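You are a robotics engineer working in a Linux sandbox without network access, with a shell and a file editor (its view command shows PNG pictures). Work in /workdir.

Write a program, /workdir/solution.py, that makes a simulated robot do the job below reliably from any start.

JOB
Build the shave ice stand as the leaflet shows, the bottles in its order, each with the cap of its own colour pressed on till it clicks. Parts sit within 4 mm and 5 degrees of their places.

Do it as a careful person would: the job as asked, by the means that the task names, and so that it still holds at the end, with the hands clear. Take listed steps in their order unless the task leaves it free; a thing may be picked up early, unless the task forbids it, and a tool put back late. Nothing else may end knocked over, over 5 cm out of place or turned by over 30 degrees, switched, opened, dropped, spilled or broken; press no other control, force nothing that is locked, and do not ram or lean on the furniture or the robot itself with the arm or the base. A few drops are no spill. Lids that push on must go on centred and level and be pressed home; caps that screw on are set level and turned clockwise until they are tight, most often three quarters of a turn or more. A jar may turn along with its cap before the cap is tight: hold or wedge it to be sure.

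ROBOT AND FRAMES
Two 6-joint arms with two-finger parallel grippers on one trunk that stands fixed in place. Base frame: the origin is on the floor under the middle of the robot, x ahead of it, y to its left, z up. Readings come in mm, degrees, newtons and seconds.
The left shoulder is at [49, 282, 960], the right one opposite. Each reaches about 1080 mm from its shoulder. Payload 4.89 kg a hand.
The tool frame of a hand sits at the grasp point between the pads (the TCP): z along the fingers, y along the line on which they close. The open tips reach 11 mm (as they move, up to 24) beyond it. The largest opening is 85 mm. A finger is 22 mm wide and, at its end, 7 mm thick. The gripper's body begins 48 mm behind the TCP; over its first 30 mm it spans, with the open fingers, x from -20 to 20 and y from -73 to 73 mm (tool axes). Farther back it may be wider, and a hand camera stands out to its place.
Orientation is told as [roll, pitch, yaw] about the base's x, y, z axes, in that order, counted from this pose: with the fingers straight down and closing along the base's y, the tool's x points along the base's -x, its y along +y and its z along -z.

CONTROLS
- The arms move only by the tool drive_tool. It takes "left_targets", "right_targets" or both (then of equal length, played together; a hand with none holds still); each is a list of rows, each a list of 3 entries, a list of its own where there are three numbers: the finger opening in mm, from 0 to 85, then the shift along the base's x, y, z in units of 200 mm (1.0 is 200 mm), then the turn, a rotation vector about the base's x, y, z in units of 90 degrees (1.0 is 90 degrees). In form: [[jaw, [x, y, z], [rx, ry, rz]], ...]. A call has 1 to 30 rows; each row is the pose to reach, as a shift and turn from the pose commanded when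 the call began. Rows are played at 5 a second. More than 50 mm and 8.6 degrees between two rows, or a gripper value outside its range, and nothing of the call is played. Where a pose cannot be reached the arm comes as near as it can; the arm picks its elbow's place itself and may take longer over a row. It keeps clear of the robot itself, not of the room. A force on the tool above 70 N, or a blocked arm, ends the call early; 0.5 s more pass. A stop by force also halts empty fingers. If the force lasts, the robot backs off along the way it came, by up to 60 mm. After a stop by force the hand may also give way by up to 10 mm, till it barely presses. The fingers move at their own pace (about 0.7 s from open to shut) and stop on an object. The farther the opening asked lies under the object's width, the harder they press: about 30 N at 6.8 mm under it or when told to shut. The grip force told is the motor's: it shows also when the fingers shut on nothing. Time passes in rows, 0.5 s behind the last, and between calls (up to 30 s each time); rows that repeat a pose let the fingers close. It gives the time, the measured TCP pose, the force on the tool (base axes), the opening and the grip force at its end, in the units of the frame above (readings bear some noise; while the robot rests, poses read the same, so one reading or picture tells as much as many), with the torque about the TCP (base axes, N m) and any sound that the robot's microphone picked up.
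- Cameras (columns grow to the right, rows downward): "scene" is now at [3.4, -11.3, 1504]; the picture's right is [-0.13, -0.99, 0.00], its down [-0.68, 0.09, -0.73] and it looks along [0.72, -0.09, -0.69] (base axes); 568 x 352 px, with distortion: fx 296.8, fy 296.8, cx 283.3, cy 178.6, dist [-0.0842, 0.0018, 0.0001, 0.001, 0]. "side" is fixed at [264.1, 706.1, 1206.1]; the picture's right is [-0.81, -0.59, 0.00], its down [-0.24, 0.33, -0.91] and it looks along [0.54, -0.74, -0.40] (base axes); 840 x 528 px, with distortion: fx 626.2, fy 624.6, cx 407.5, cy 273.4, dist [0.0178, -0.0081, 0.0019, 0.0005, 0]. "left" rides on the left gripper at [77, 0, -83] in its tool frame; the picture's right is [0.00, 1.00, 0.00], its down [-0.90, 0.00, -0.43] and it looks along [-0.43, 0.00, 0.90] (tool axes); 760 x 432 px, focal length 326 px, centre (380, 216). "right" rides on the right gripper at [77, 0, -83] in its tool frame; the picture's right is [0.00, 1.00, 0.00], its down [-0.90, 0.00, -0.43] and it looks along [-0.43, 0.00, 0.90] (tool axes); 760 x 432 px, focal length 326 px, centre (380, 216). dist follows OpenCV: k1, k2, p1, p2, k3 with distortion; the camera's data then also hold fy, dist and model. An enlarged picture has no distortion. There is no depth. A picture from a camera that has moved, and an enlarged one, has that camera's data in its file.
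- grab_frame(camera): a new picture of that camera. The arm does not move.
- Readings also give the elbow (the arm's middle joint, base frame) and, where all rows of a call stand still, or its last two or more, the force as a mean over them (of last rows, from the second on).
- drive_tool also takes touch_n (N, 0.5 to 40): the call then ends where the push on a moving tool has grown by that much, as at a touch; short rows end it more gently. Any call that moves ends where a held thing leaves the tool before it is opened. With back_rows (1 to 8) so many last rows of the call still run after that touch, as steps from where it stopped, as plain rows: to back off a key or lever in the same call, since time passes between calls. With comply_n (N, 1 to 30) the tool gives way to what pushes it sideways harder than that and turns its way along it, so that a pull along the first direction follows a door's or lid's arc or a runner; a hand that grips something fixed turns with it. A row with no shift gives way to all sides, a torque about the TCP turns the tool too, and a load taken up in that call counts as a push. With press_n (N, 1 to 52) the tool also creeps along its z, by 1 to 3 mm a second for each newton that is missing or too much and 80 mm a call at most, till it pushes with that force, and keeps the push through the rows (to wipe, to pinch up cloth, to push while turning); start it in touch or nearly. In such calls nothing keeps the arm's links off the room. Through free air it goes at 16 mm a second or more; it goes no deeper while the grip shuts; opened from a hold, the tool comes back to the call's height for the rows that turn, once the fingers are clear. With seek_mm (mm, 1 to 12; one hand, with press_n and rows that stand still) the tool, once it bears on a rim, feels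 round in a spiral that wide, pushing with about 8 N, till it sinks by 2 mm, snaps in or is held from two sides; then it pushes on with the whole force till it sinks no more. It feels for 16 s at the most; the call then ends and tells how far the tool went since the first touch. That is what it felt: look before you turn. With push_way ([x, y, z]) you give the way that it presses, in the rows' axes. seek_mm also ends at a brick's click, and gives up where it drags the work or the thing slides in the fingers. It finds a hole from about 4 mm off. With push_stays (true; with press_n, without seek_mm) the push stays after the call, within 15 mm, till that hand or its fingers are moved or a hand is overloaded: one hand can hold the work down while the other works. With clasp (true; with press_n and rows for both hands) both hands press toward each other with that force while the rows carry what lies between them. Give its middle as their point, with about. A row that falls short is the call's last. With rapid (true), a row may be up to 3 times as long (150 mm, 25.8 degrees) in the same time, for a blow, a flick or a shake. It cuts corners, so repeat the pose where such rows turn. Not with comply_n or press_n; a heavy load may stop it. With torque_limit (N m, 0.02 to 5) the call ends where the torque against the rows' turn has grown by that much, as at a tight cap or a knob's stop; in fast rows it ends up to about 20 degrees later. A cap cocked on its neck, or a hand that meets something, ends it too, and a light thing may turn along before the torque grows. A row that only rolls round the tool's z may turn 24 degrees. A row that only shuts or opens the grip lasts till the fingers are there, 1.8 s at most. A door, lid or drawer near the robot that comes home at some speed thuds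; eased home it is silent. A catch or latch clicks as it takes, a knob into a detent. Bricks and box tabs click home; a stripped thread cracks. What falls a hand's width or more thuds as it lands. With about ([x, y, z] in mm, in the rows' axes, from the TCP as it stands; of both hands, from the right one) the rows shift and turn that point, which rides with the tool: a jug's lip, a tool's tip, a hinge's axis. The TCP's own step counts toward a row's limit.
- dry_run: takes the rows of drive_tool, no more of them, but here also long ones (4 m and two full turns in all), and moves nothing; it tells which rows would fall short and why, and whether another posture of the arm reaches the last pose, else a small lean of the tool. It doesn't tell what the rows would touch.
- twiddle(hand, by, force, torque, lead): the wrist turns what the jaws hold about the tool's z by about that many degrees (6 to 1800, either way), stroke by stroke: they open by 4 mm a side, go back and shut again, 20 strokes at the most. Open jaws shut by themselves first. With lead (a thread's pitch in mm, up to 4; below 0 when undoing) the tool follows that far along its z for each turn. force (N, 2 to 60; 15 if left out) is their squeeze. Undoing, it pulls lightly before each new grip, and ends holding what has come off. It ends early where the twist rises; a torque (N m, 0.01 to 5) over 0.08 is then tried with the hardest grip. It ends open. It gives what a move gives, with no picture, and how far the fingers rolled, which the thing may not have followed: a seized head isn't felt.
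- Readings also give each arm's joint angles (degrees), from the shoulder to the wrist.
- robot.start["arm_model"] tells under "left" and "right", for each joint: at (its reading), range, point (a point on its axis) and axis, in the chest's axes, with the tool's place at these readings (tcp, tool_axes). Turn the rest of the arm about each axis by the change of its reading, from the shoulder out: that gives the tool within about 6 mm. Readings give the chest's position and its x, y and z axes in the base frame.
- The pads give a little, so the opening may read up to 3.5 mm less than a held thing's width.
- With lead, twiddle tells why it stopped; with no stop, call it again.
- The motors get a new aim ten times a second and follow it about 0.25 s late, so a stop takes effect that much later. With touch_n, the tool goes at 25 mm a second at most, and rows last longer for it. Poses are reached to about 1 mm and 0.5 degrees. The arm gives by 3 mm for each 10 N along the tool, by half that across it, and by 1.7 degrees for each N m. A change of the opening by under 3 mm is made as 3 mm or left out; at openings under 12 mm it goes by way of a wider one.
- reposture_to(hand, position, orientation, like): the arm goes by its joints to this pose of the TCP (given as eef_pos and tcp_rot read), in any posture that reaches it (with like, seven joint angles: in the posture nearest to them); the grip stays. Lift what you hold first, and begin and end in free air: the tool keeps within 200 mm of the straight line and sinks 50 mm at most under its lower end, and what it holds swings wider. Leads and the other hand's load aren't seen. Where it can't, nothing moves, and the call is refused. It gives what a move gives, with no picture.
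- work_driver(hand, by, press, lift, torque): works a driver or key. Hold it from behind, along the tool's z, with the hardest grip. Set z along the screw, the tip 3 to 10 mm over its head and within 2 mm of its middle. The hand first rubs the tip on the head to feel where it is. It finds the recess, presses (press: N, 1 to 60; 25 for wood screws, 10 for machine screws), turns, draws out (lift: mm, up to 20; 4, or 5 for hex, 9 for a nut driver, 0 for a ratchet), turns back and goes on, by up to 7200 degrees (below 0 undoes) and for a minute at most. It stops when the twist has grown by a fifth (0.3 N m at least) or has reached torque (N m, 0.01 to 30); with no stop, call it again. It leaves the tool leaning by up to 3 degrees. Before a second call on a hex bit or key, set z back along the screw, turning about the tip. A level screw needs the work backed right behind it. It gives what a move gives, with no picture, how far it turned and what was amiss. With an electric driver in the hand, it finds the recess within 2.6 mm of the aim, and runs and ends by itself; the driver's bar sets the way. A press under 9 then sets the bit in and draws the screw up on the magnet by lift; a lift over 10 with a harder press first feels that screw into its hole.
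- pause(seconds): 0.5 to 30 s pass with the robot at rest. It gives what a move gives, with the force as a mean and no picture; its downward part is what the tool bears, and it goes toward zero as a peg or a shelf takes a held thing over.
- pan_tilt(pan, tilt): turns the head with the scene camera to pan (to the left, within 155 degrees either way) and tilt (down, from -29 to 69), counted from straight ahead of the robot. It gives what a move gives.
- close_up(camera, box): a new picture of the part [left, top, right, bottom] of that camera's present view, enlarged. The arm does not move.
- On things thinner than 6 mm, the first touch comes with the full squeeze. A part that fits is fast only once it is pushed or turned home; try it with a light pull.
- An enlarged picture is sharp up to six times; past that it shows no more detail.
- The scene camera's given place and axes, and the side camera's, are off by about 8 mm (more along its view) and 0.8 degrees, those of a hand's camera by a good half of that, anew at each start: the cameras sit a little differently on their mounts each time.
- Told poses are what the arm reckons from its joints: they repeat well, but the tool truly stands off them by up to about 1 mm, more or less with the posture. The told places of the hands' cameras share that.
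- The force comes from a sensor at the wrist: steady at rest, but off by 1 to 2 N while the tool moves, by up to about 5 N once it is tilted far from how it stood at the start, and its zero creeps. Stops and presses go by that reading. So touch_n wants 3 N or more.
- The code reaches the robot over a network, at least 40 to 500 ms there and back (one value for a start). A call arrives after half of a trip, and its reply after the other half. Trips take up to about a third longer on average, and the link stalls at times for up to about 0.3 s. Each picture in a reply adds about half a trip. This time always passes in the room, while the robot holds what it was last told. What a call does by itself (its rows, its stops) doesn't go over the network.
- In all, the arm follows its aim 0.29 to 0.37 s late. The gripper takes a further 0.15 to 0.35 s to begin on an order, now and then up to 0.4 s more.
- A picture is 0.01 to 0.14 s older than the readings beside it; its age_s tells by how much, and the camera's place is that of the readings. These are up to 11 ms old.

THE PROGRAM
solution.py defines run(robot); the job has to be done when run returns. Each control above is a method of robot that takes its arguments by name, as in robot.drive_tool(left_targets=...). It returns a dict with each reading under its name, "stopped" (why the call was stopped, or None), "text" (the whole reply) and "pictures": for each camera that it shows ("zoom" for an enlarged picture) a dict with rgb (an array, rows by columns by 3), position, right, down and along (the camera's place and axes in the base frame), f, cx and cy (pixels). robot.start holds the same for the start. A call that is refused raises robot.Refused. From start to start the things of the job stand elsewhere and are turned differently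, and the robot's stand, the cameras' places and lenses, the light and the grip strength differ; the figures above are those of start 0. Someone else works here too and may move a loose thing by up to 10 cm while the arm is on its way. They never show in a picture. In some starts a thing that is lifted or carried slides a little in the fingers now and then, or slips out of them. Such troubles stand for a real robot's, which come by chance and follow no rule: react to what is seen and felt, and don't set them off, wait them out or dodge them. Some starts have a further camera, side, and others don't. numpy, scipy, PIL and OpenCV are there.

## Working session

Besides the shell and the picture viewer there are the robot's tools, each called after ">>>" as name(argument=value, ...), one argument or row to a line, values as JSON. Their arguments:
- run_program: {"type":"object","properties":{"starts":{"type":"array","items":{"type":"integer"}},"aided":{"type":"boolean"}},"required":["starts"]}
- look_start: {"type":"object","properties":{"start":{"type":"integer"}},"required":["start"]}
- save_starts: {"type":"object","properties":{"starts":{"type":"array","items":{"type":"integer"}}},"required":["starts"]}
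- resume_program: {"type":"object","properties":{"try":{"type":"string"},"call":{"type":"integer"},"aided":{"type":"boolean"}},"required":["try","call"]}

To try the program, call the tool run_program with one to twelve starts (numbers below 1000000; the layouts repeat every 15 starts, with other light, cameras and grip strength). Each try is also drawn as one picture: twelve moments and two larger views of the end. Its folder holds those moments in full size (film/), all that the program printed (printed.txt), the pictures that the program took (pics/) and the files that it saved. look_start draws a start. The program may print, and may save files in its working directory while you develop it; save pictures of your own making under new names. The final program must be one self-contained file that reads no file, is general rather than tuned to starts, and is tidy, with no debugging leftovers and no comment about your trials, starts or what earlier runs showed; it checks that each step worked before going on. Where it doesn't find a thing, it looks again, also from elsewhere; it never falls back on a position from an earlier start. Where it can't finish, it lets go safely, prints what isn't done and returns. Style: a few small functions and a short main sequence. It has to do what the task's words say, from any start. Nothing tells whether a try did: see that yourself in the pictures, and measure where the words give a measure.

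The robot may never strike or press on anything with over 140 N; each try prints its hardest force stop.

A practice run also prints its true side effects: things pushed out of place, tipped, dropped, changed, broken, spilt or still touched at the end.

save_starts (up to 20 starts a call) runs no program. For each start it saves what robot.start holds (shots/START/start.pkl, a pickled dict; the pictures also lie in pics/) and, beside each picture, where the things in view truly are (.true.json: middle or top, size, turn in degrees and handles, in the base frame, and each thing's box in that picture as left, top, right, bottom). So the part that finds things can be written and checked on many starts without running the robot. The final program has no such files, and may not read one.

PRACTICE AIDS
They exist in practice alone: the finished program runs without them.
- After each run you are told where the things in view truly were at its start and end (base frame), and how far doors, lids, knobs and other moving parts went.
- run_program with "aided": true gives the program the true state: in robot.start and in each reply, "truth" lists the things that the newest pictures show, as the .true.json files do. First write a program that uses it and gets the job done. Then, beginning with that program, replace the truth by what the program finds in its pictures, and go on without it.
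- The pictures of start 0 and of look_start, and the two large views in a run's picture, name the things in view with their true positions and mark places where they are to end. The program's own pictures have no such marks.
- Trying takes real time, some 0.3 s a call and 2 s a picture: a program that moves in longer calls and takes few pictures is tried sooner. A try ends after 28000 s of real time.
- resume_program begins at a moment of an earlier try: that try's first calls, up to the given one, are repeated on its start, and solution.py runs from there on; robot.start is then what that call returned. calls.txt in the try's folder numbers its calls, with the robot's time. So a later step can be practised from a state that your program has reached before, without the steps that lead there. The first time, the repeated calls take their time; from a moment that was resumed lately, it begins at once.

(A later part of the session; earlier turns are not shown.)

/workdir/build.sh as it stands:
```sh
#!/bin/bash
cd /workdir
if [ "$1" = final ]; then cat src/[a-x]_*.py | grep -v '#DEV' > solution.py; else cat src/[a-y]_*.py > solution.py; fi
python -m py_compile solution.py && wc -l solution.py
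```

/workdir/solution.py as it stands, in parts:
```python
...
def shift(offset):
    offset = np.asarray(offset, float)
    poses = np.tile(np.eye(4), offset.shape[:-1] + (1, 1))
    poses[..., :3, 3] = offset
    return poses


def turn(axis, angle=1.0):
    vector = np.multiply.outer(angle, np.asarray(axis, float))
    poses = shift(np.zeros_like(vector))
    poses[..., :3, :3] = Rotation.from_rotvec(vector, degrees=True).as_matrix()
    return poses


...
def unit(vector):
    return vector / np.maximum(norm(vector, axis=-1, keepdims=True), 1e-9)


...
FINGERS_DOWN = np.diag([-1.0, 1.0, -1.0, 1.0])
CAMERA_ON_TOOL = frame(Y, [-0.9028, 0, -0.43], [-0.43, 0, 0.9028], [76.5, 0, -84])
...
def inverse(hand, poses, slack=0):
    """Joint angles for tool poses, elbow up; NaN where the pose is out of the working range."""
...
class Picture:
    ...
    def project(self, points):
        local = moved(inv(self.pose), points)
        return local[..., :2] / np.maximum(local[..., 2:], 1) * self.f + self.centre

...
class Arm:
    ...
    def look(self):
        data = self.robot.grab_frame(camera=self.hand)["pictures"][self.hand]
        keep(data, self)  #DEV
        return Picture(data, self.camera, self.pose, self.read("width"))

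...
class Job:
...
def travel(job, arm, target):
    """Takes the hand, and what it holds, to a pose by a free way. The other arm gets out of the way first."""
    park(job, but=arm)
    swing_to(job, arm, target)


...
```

>>> run_program(
  starts=[13,14,60,61,62,64,65,67,69,72],
)

```text
start 13: the program ran to its end; ended at 1129 s after 398 calls; force stops 0; side effects: none; picture: runs/016_start13/film.png
truly, at the start (base frame, mm): stand base middle [891.0, -101.0, 752.0], turned -88.0 degrees; five-hole rail middle [701.0, 107.0, 745.0], turned -88.0 degrees; three-hole rail middle [657.0, -275.0, 745.0], turned -98.0 degrees; surfboard sign middle [949.0, -397.0, 833.0], turned -99.0 degrees; stepped end block middle [752.0, -302.0, 769.0], turned -7.0 degrees; stepped end block middle [859.0, -435.0, 769.0], turned 144.0 degrees; cherry bottle middle [1098.0, 245.0, 795.0], turned 55.0 degrees; mango bottle middle [966.0, 366.0, 795.0], turned 66.0 degrees; lemon bottle middle [885.0, 295.0, 795.0], turned -84.0 degrees; lime bottle middle [879.0, 132.0, 795.0], turned -180.0 degrees; coconut bottle middle [975.0, 245.0, 795.0], turned 141.0 degrees; shave ice cup middle [715.0, -521.0, 770.0], turned 63.0 degrees; shave ice cup middle [908.0, -624.0, 770.0], turned 153.0 degrees; shave ice cup middle [1098.0, -446.0, 770.0], turned -65.0 degrees; nozzle cap middle [810.0, 142.0, 750.0], turned 172.0 degrees; nozzle cap middle [819.0, 297.0, 750.0], turned -113.0 degrees
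truly, at the end (base frame, mm): stand base middle [891.0, -102.0, 752.0], turned -88.0 degrees; five-hole rail middle [913.0, -102.0, 807.0], turned -89.0 degrees; three-hole rail middle [838.0, -103.0, 782.0], turned -89.0 degrees; surfboard sign middle [965.0, -101.0, 850.0], turned -89.0 degrees; stepped end block middle [880.0, -262.0, 786.0], turned -88.0 degrees; stepped end block middle [871.0, 57.0, 786.0], turned -89.0 degrees; cherry bottle middle [909.0, 11.0, 812.0], turned 39.0 degrees; mango bottle middle [911.0, -45.0, 812.0], turned 26.0 degrees; lemon bottle middle [913.0, -101.0, 812.0], turned -110.0 degrees; lime bottle middle [914.0, -158.0, 812.0], turned 156.0 degrees; coconut bottle middle [915.0, -215.0, 812.0], turned 126.0 degrees; shave ice cup middle [841.0, -193.0, 787.0], turned 92.0 degrees; shave ice cup middle [836.0, -13.0, 787.0], turned -161.0 degrees; shave ice cup middle [836.0, -103.0, 787.0], turned -65.0 degrees; nozzle cap middle [909.0, 11.0, 876.0], turned 89.0 degrees; nozzle cap middle [911.0, -45.0, 876.0], turned 65.0 degrees
white end block: it slipped out of the fingers
orange cap: it slipped out of the fingers
The stand is built.

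start 14: the program ran to its end; ended at 901 s after 342 calls; force stops 0; side effects: none; picture: runs/016_start14/film.png
truly, at the start (base frame, mm): stand base middle [879.0, -39.0, 752.0], turned -94.0 degrees; five-hole rail middle [683.0, 193.0, 745.0], turned -89.0 degrees; three-hole rail middle [686.0, -219.0, 745.0], turned -87.0 degrees; surfboard sign middle [996.0, -348.0, 833.0], turned -105.0 degrees; stepped end block middle [617.0, -289.0, 769.0], turned -1.0 degrees; stepped end block middle [806.0, -326.0, 769.0], turned -75.0 degrees; cherry bottle middle [893.0, 341.0, 795.0], turned -128.0 degrees; mango bottle middle [855.0, 266.0, 795.0], turned -97.0 degrees; lemon bottle middle [657.0, 420.0, 795.0], turned -150.0 degrees; lime bottle middle [939.0, 209.0, 795.0], turned 33.0 degrees; coconut bottle middle [758.0, 365.0, 795.0], turned -167.0 degrees; shave ice cup middle [741.0, -469.0, 770.0], turned 26.0 degrees; shave ice cup middle [831.0, -519.0, 770.0], turned 175.0 degrees; shave ice cup middle [934.0, -484.0, 770.0], turned -22.0 degrees; nozzle cap middle [859.0, 202.0, 750.0], turned 151.0 degrees; nozzle cap middle [914.0, 276.0, 750.0], turned 165.0 degrees
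truly, at the end (base frame, mm): stand base middle [879.0, -39.0, 752.0], turned -94.0 degrees; five-hole rail middle [901.0, -39.0, 807.0], turned -94.0 degrees; three-hole rail middle [827.0, -35.0, 782.0], turned -94.0 degrees; surfboard sign middle [952.0, -44.0, 850.0], turned -94.0 degrees; stepped end block middle [853.0, -197.0, 786.0], turned -94.0 degrees; stepped end block middle [875.0, 123.0, 786.0], turned -94.0 degrees; cherry bottle middle [909.0, 75.0, 812.0], turned -165.0 degrees; mango bottle middle [905.0, 18.0, 812.0], turned -153.0 degrees; lemon bottle middle [902.0, -39.0, 812.0], turned 172.0 degrees; lime bottle middle [897.0, -96.0, 812.0], turned 13.0 degrees; coconut bottle middle [893.0, -153.0, 812.0], turned 168.0 degrees; shave ice cup middle [833.0, 55.0, 787.0], turned 60.0 degrees; shave ice cup middle [821.0, -124.0, 787.0], turned -154.0 degrees; shave ice cup middle [827.0, -35.0, 787.0], turned 9.0 degrees; nozzle cap middle [909.0, 75.0, 876.0], turned 151.0 degrees; nozzle cap middle [905.0, 18.0, 876.0], turned 146.0 degrees
The stand is built.

start 60: the program ran to its end; ended at 994 s after 359 calls; force stops 0; side effects: none; picture: runs/016_start60/film.png
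truly, at the start (base frame, mm): stand base middle [865.0, -100.0, 752.0], turned -90.0 degrees; five-hole rail middle [675.0, 109.0, 745.0], turned -87.0 degrees; three-hole rail middle [680.0, -300.0, 745.0], turned -91.0 degrees; surfboard sign middle [902.0, -405.0, 833.0], turned -53.0 degrees; stepped end block middle [626.0, -214.0, 769.0], turned 0.0 degrees; stepped end block middle [767.0, -366.0, 769.0], turned -160.0 degrees; cherry bottle middle [1084.0, 167.0, 795.0], turned 1.0 degrees; mango bottle middle [919.0, 154.0, 795.0], turned -41.0 degrees; lemon bottle middle [1039.0, 249.0, 795.0], turned 147.0 degrees; lime bottle middle [776.0, 327.0, 795.0], turned -98.0 degrees; coconut bottle middle [969.0, 376.0, 795.0], turned -73.0 degrees; shave ice cup middle [738.0, -557.0, 770.0], turned 23.0 degrees; shave ice cup middle [891.0, -550.0, 770.0], turned 109.0 degrees; shave ice cup middle [1124.0, -378.0, 770.0], turned -76.0 degrees; nozzle cap middle [842.0, 193.0, 750.0], turned 178.0 degrees; nozzle cap middle [759.0, 149.0, 750.0], turned 93.0 degrees
truly, at the end (base frame, mm): stand base middle [865.0, -100.0, 752.0], turned -90.0 degrees; five-hole rail middle [887.0, -100.0, 807.0], turned -90.0 degrees; three-hole rail middle [813.0, -99.0, 782.0], turned 90.0 degrees; surfboard sign middle [939.0, -100.0, 850.0], turned -90.0 degrees; stepped end block middle [851.0, 60.0, 786.0], turned -90.0 degrees; stepped end block middle [850.0, -260.0, 786.0], turned -90.0 degrees; cherry bottle middle [888.0, 14.0, 812.0], turned -19.0 degrees; mango bottle middle [888.0, -43.0, 812.0], turned -57.0 degrees; lemon bottle middle [886.0, -99.0, 812.0], turned 115.0 degrees; lime bottle middle [886.0, -156.0, 812.0], turned -120.0 degrees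; coconut bottle middle [886.0, -214.0, 812.0], turned -115.0 degrees; shave ice cup middle [813.0, -9.0, 787.0], turned 74.0 degrees; shave ice cup middle [813.0, -99.0, 787.0], turned 150.0 degrees; shave ice cup middle [814.0, -188.0, 787.0], turned -84.0 degrees; nozzle cap middle [888.0, 14.0, 876.0], turned 95.0 degrees; nozzle cap middle [888.0, -43.0, 876.0], turned 157.0 degrees
The stand is built.

start 61: the program ran to its end; ended at 1016 s after 365 calls; force stops 0; side effects: none; picture: runs/016_start61/film.png
truly, at the start (base frame, mm): stand base middle [865.0, -100.0, 752.0], turned -90.0 degrees; five-hole rail middle [674.0, 102.0, 745.0], turned -94.0 degrees; three-hole rail middle [671.0, -285.0, 745.0], turned -94.0 degrees; surfboard sign middle [945.0, -380.0, 833.0], turned -69.0 degrees; stepped end block middle [745.0, -405.0, 769.0], turned -5.0 degrees; stepped end block middle [1056.0, -400.0, 769.0], turned 49.0 degrees; cherry bottle middle [709.0, 341.0, 795.0], turned 63.0 degrees; mango bottle middle [830.0, 276.0, 795.0], turned -153.0 degrees; lemon bottle middle [776.0, 422.0, 795.0], turned 133.0 degrees; lime bottle middle [826.0, 123.0, 795.0], turned 68.0 degrees; coconut bottle middle [922.0, 192.0, 795.0], turned -45.0 degrees; shave ice cup middle [707.0, -539.0, 770.0], turned 102.0 degrees; shave ice cup middle [812.0, -474.0, 770.0], turned -103.0 degrees; shave ice cup middle [1010.0, -578.0, 770.0], turned 36.0 degrees; nozzle cap middle [1071.0, 274.0, 750.0], turned 71.0 degrees; nozzle cap middle [898.0, 124.0, 750.0], turned 137.0 degrees
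truly, at the end (base frame, mm): stand base middle [865.0, -100.0, 752.0], turned -90.0 degrees; five-hole rail middle [888.0, -99.0, 807.0], turned -90.0 degrees; three-hole rail middle [814.0, -99.0, 782.0], turned -90.0 degrees; surfboard sign middle [939.0, -100.0, 850.0], turned -90.0 degrees; stepped end block middle [850.0, 60.0, 786.0], turned -90.0 degrees; stepped end block middle [851.0, -259.0, 786.0], turned -90.0 degrees; cherry bottle middle [887.0, 15.0, 812.0], turned 44.0 degrees; mango bottle middle [887.0, -41.0, 812.0], turned 154.0 degrees; lemon bottle middle [888.0, -100.0, 812.0], turned 102.0 degrees; lime bottle middle [889.0, -155.0, 812.0], turned 80.0 degrees; coconut bottle middle [888.0, -213.0, 812.0], turned -80.0 degrees; shave ice cup middle [814.0, -9.0, 787.0], turned 159.0 degrees; shave ice cup middle [814.0, -188.0, 787.0], turned -93.0 degrees; shave ice cup middle [814.0, -99.0, 787.0], turned 74.0 degrees; nozzle cap middle [887.0, 15.0, 876.0], turned -176.0 degrees; nozzle cap middle [887.0, -41.0, 876.0], turned 156.0 degrees
The stand is built.

start 62: the program ran to its end; ended at 982 s after 347 calls; force stops 0; side effects: none; picture: runs/016_start62/film.png
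truly, at the start (base frame, mm): stand base middle [852.0, -35.0, 752.0], turned 94.0 degrees; five-hole rail middle [688.0, 131.0, 745.0], turned -86.0 degrees; three-hole rail middle [676.0, -234.0, 745.0], turned 92.0 degrees; surfboard sign middle [964.0, -347.0, 833.0], turned -63.0 degrees; stepped end block middle [821.0, -278.0, 769.0], turned -89.0 degrees; stepped end block middle [822.0, -360.0, 769.0], turned -77.0 degrees; cherry bottle middle [727.0, 384.0, 795.0], turned -42.0 degrees; mango bottle middle [996.0, 228.0, 795.0], turned -180.0 degrees; lemon bottle middle [897.0, 401.0, 795.0], turned -143.0 degrees; lime bottle middle [909.0, 226.0, 795.0], turned 77.0 degrees; coconut bottle middle [812.0, 386.0, 795.0], turned -157.0 degrees; shave ice cup middle [949.0, -503.0, 770.0], turned -11.0 degrees; shave ice cup middle [863.0, -574.0, 770.0], turned 96.0 degrees; shave ice cup middle [763.0, -478.0, 770.0], turned 117.0 degrees; nozzle cap middle [780.0, 220.0, 750.0], turned 69.0 degrees; nozzle cap middle [832.0, 244.0, 750.0], turned 163.0 degrees
truly, at the end (base frame, mm): stand base middle [852.0, -35.0, 752.0], turned 94.0 degrees; five-hole rail middle [830.0, -35.0, 807.0], turned -86.0 degrees; three-hole rail middle [904.0, -31.0, 782.0], turned 94.0 degrees; surfboard sign middle [778.0, -40.0, 850.0], turned -86.0 degrees; stepped end block middle [878.0, -193.0, 786.0], turned 94.0 degrees; stepped end block middle [857.0, 126.0, 786.0], turned 94.0 degrees; cherry bottle middle [837.0, -150.0, 812.0], turned -77.0 degrees; mango bottle middle [834.0, -91.0, 812.0], turned 124.0 degrees; lemon bottle middle [830.0, -36.0, 812.0], turned -163.0 degrees; lime bottle middle [827.0, 22.0, 812.0], turned 27.0 degrees; coconut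 bottle middle [823.0, 78.0, 812.0], turned -180.0 degrees; shave ice cup middle [904.0, -30.0, 787.0], turned -5.0 degrees; shave ice cup middle [910.0, -121.0, 787.0], turned -90.0 degrees; shave ice cup middle [897.0, 60.0, 787.0], turned 118.0 degrees; nozzle cap middle [837.0, -150.0, 876.0], turned 160.0 degrees; nozzle cap middle [834.0, -91.0, 876.0], turned 143.0 degrees
The stand is built.

start 64: the program ran to its end; ended at 1011 s after 346 calls; force stops 0; side effects: none; picture: runs/016_start64/film.png
truly, at the start (base frame, mm): stand base middle [881.0, -92.0, 752.0], turned -93.0 degrees; five-hole rail middle [691.0, 95.0, 745.0], turned -88.0 degrees; three-hole rail middle [698.0, -294.0, 745.0], turned -89.0 degrees; surfboard sign middle [957.0, -374.0, 833.0], turned -92.0 degrees; stepped end block middle [822.0, -320.0, 769.0], turned -98.0 degrees; stepped end block middle [712.0, -560.0, 769.0], turned -13.0 degrees; cherry bottle middle [819.0, 206.0, 795.0], turned -173.0 degrees; mango bottle middle [960.0, 380.0, 795.0], turned 106.0 degrees; lemon bottle middle [750.0, 337.0, 795.0], turned -88.0 degrees; lime bottle middle [838.0, 275.0, 795.0], turned -87.0 degrees; coconut bottle middle [923.0, 187.0, 795.0], turned -162.0 degrees; shave ice cup middle [1093.0, -470.0, 770.0], turned 161.0 degrees; shave ice cup middle [820.0, -435.0, 770.0], turned -92.0 degrees; shave ice cup middle [880.0, -628.0, 770.0], turned -59.0 degrees; nozzle cap middle [771.0, 280.0, 750.0], turned 111.0 degrees; nozzle cap middle [689.0, 364.0, 750.0], turned -6.0 degrees
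truly, at the end (base frame, mm): stand base middle [879.0, -96.0, 752.0], turned -93.0 degrees; five-hole rail middle [901.0, -97.0, 807.0], turned -93.0 degrees; three-hole rail middle [828.0, -93.0, 782.0], turned 87.0 degrees; surfboard sign middle [953.0, -99.0, 850.0], turned -93.0 degrees; stepped end block middle [856.0, -254.0, 786.0], turned -93.0 degrees; stepped end block middle [873.0, 65.0, 786.0], turned -93.0 degrees; cherry bottle middle [907.0, 17.0, 812.0], turned 124.0 degrees; mango bottle middle [904.0, -40.0, 812.0], turned 53.0 degrees; lemon bottle middle [901.0, -97.0, 812.0], turned -122.0 degrees; lime bottle middle [897.0, -154.0, 812.0], turned -104.0 degrees; coconut bottle middle [895.0, -210.0, 812.0], turned -177.0 degrees; shave ice cup middle [828.0, -92.0, 787.0], turned 161.0 degrees; shave ice cup middle [823.0, -183.0, 787.0], turned -70.0 degrees; shave ice cup middle [833.0, -3.0, 787.0], turned -13.0 degrees; nozzle cap middle [907.0, 17.0, 876.0], turned 138.0 degrees; nozzle cap middle [904.0, -40.0, 876.0], turned 142.0 degrees
The stand is built.

start 65: the program ran to its end; ended at 1048 s after 357 calls; force stops 0; side effects: none; picture: runs/016_start65/film.png
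truly, at the start (base frame, mm): stand base middle [865.0, -100.0, 752.0], turned -90.0 degrees; five-hole rail middle [679.0, 68.0, 745.0], turned 85.0 degrees; three-hole rail middle [637.0, -417.0, 745.0], turned -88.0 degrees; surfboard sign middle [956.0, -377.0, 833.0], turned -89.0 degrees; stepped end block middle [814.0, -325.0, 769.0], turned -88.0 degrees; stepped end block middle [703.0, -204.0, 769.0], turned 0.0 degrees; cherry bottle middle [873.0, 423.0, 795.0], turned -50.0 degrees; mango bottle middle [783.0, 321.0, 795.0], turned -52.0 degrees; lemon bottle middle [856.0, 250.0, 795.0], turned 39.0 degrees; lime bottle middle [814.0, 123.0, 795.0], turned 90.0 degrees; coconut bottle middle [1086.0, 322.0, 795.0], turned 20.0 degrees; shave ice cup middle [813.0, -448.0, 770.0], turned -8.0 degrees; shave ice cup middle [906.0, -587.0, 770.0], turned 62.0 degrees; shave ice cup middle [1105.0, -516.0, 770.0], turned -66.0 degrees; nozzle cap middle [784.0, 187.0, 760.0], turned -167.0 degrees; nozzle cap middle [906.0, 136.0, 750.0], turned -29.0 degrees
truly, at the end (base frame, mm): stand base middle [860.0, -102.0, 752.0], turned -89.0 degrees; five-hole rail middle [882.0, -101.0, 807.0], turned 91.0 degrees; three-hole rail middle [808.0, -102.0, 782.0], turned 90.0 degrees; surfboard sign middle [934.0, -101.0, 850.0], turned -89.0 degrees; stepped end block middle [843.0, 58.0, 786.0], turned -89.0 degrees; stepped end block middle [847.0, -262.0, 786.0], turned -89.0 degrees; cherry bottle middle [880.0, 13.0, 812.0], turned -95.0 degrees; mango bottle middle [881.0, -43.0, 812.0], turned -69.0 degrees; lemon bottle middle [882.0, -101.0, 812.0], turned -3.0 degrees; lime bottle middle [882.0, -158.0, 812.0], turned 65.0 degrees; coconut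 bottle middle [882.0, -215.0, 812.0], turned -11.0 degrees; shave ice cup middle [806.0, -12.0, 787.0], turned 28.0 degrees; shave ice cup middle [808.0, -101.0, 787.0], turned 109.0 degrees; shave ice cup middle [810.0, -192.0, 787.0], turned -51.0 degrees; nozzle cap middle [880.0, 13.0, 876.0], turned -178.0 degrees; nozzle cap middle [881.0, -43.0, 876.0], turned 166.0 degrees
The stand is built.

start 67: the program ran to its end; ended at 1121 s after 355 calls; force stops 0; side effects: none; picture: runs/016_start67/film.png
truly, at the start (base frame, mm): stand base middle [856.0, -104.0, 752.0], turned -90.0 degrees; five-hole rail middle [685.0, 100.0, 745.0], turned -89.0 degrees; three-hole rail middle [665.0, -322.0, 745.0], turned -91.0 degrees; surfboard sign middle [1012.0, -385.0, 833.0], turned -63.0 degrees; stepped end block middle [829.0, -333.0, 769.0], turned -96.0 degrees; stepped end block middle [741.0, -582.0, 769.0], turned 62.0 degrees; cherry bottle middle [827.0, 242.0, 795.0], turned -1.0 degrees; mango bottle middle [741.0, 341.0, 795.0], turned 60.0 degrees; lemon bottle middle [757.0, 201.0, 795.0], turned -176.0 degrees; lime bottle middle [848.0, 168.0, 795.0], turned -110.0 degrees; coconut bottle middle [941.0, 187.0, 795.0], turned 83.0 degrees; shave ice cup middle [762.0, -409.0, 770.0], turned -19.0 degrees; shave ice cup middle [869.0, -521.0, 770.0], turned -11.0 degrees; shave ice cup middle [1096.0, -539.0, 770.0], turned -120.0 degrees; nozzle cap middle [937.0, 255.0, 750.0], turned -6.0 degrees; nozzle cap middle [767.0, 396.0, 750.0], turned -151.0 degrees
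truly, at the end (base frame, mm): stand base middle [856.0, -104.0, 752.0], turned -90.0 degrees; five-hole rail middle [878.0, -102.0, 807.0], turned 90.0 degrees; three-hole rail middle [805.0, -103.0, 782.0], turned 90.0 degrees; surfboard sign middle [930.0, -104.0, 850.0], turned -89.0 degrees; stepped end block middle [842.0, -263.0, 786.0], turned -90.0 degrees; stepped end block middle [841.0, 57.0, 786.0], turned -90.0 degrees; cherry bottle middle [879.0, 11.0, 812.0], turned -2.0 degrees; mango bottle middle [879.0, -45.0, 812.0], turned 38.0 degrees; lemon bottle middle [879.0, -102.0, 812.0], turned -168.0 degrees; lime bottle middle [878.0, -160.0, 812.0], turned -96.0 degrees; coconut bottle middle [878.0, -217.0, 812.0], turned 59.0 degrees; shave ice cup middle [805.0, -103.0, 787.0], turned 23.0 degrees; shave ice cup middle [804.0, -13.0, 787.0], turned 39.0 degrees; shave ice cup middle [805.0, -194.0, 787.0], turned -95.0 degrees; nozzle cap middle [879.0, 11.0, 876.0], turned 134.0 degrees; nozzle cap middle [879.0, -45.0, 876.0], turned -175.0 degrees
The stand is built.

start 69: the program ran to its end; ended at 1052 s after 380 calls; force stops 0; side effects: none; picture: runs/016_start69/film.png
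truly, at the start (base frame, mm): stand base middle [862.0, -88.0, 752.0], turned 88.0 degrees; five-hole rail middle [663.0, 152.0, 745.0], turned 91.0 degrees; three-hole rail middle [698.0, -244.0, 745.0], turned -97.0 degrees; surfboard sign middle [966.0, -386.0, 833.0], turned -81.0 degrees; stepped end block middle [869.0, -598.0, 769.0], turned 42.0 degrees; stepped end block middle [830.0, -408.0, 769.0], turned 84.0 degrees; cherry bottle middle [907.0, 397.0, 795.0], turned 52.0 degrees; mango bottle middle [818.0, 245.0, 795.0], turned -160.0 degrees; lemon bottle middle [796.0, 404.0, 795.0], turned 123.0 degrees; lime bottle middle [926.0, 214.0, 795.0], turned -73.0 degrees; coconut bottle middle [817.0, 162.0, 795.0], turned 178.0 degrees; shave ice cup middle [1116.0, -366.0, 770.0], turned 87.0 degrees; shave ice cup middle [691.0, -605.0, 770.0], turned -94.0 degrees; shave ice cup middle [1050.0, -497.0, 770.0], turned -170.0 degrees; nozzle cap middle [1089.0, 209.0, 750.0], turned -11.0 degrees; nozzle cap middle [741.0, 151.0, 750.0], turned 169.0 degrees
truly, at the end (base frame, mm): stand base middle [862.0, -88.0, 752.0], turned 88.0 degrees; five-hole rail middle [841.0, -87.0, 807.0], turned 88.0 degrees; three-hole rail middle [913.0, -89.0, 782.0], turned -92.0 degrees; surfboard sign middle [788.0, -86.0, 850.0], turned -92.0 degrees; stepped end block middle [872.0, -248.0, 786.0], turned 88.0 degrees; stepped end block middle [882.0, 71.0, 786.0], turned 88.0 degrees; cherry bottle middle [838.0, -201.0, 812.0], turned 7.0 degrees; mango bottle middle [840.0, -143.0, 812.0], turned 152.0 degrees; lemon bottle middle [841.0, -87.0, 812.0], turned 92.0 degrees; lime bottle middle [843.0, -30.0, 812.0], turned -125.0 degrees; coconut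 bottle middle [845.0, 28.0, 812.0], turned -160.0 degrees; shave ice cup middle [915.0, 1.0, 787.0], turned 87.0 degrees; shave ice cup middle [914.0, -89.0, 787.0], turned -176.0 degrees; shave ice cup middle [910.0, -180.0, 787.0], turned -169.0 degrees; nozzle cap middle [838.0, -201.0, 876.0], turned -176.0 degrees; nozzle cap middle [840.0, -143.0, 876.0], turned -175.0 degrees
The stand is built.

start 72: the program ran to its end; ended at 1344 s after 426 calls; force stops 0; side effects: none; picture: runs/016_start72/film.png
truly, at the start (base frame, mm): stand base middle [865.0, -100.0, 752.0], turned -90.0 degrees; five-hole rail middle [715.0, 110.0, 745.0], turned -92.0 degrees; three-hole rail middle [650.0, -267.0, 745.0], turned -91.0 degrees; surfboard sign middle [945.0, -365.0, 833.0], turned -87.0 degrees; stepped end block middle [828.0, -317.0, 769.0], turned 83.0 degrees; stepped end block middle [765.0, -420.0, 769.0], turned -156.0 degrees; cherry bottle middle [938.0, 318.0, 795.0], turned -100.0 degrees; mango bottle middle [1028.0, 240.0, 795.0], turned 147.0 degrees; lemon bottle middle [1077.0, 319.0, 795.0], turned 49.0 degrees; lime bottle middle [865.0, 223.0, 795.0], turned -11.0 degrees; coconut bottle middle [852.0, 412.0, 795.0], turned -12.0 degrees; shave ice cup middle [876.0, -529.0, 770.0], turned -116.0 degrees; shave ice cup middle [666.0, -580.0, 770.0], turned -109.0 degrees; shave ice cup middle [969.0, -527.0, 770.0], turned -25.0 degrees; nozzle cap middle [712.0, -106.0, 750.0], turned 123.0 degrees; nozzle cap middle [920.0, 118.0, 750.0], turned -170.0 degrees
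truly, at the end (base frame, mm): stand base middle [861.0, -106.0, 752.0], turned -91.0 degrees; five-hole rail middle [884.0, -107.0, 807.0], turned -91.0 degrees; three-hole rail middle [810.0, -105.0, 782.0], turned -91.0 degrees; surfboard sign middle [936.0, -107.0, 850.0], turned -91.0 degrees; stepped end block middle [850.0, 54.0, 786.0], turned -91.0 degrees; stepped end block middle [843.0, -266.0, 786.0], turned -91.0 degrees; cherry bottle middle [887.0, 9.0, 812.0], turned -132.0 degrees; mango bottle middle [885.0, -48.0, 812.0], turned 90.0 degrees; lemon bottle middle [884.0, -105.0, 812.0], turned 4.0 degrees; lime bottle middle [883.0, -163.0, 812.0], turned -28.0 degrees; coconut bottle middle [881.0, -219.0, 812.0], turned -57.0 degrees; shave ice cup middle [810.0, -104.0, 787.0], turned -70.0 degrees; shave ice cup middle [812.0, -14.0, 787.0], turned -68.0 degrees; shave ice cup middle [808.0, -195.0, 787.0], turned -13.0 degrees; nozzle cap middle [887.0, 9.0, 876.0], turned -178.0 degrees; nozzle cap middle [885.0, -48.0, 876.0], turned 170.0 degrees
The stand is built.
```

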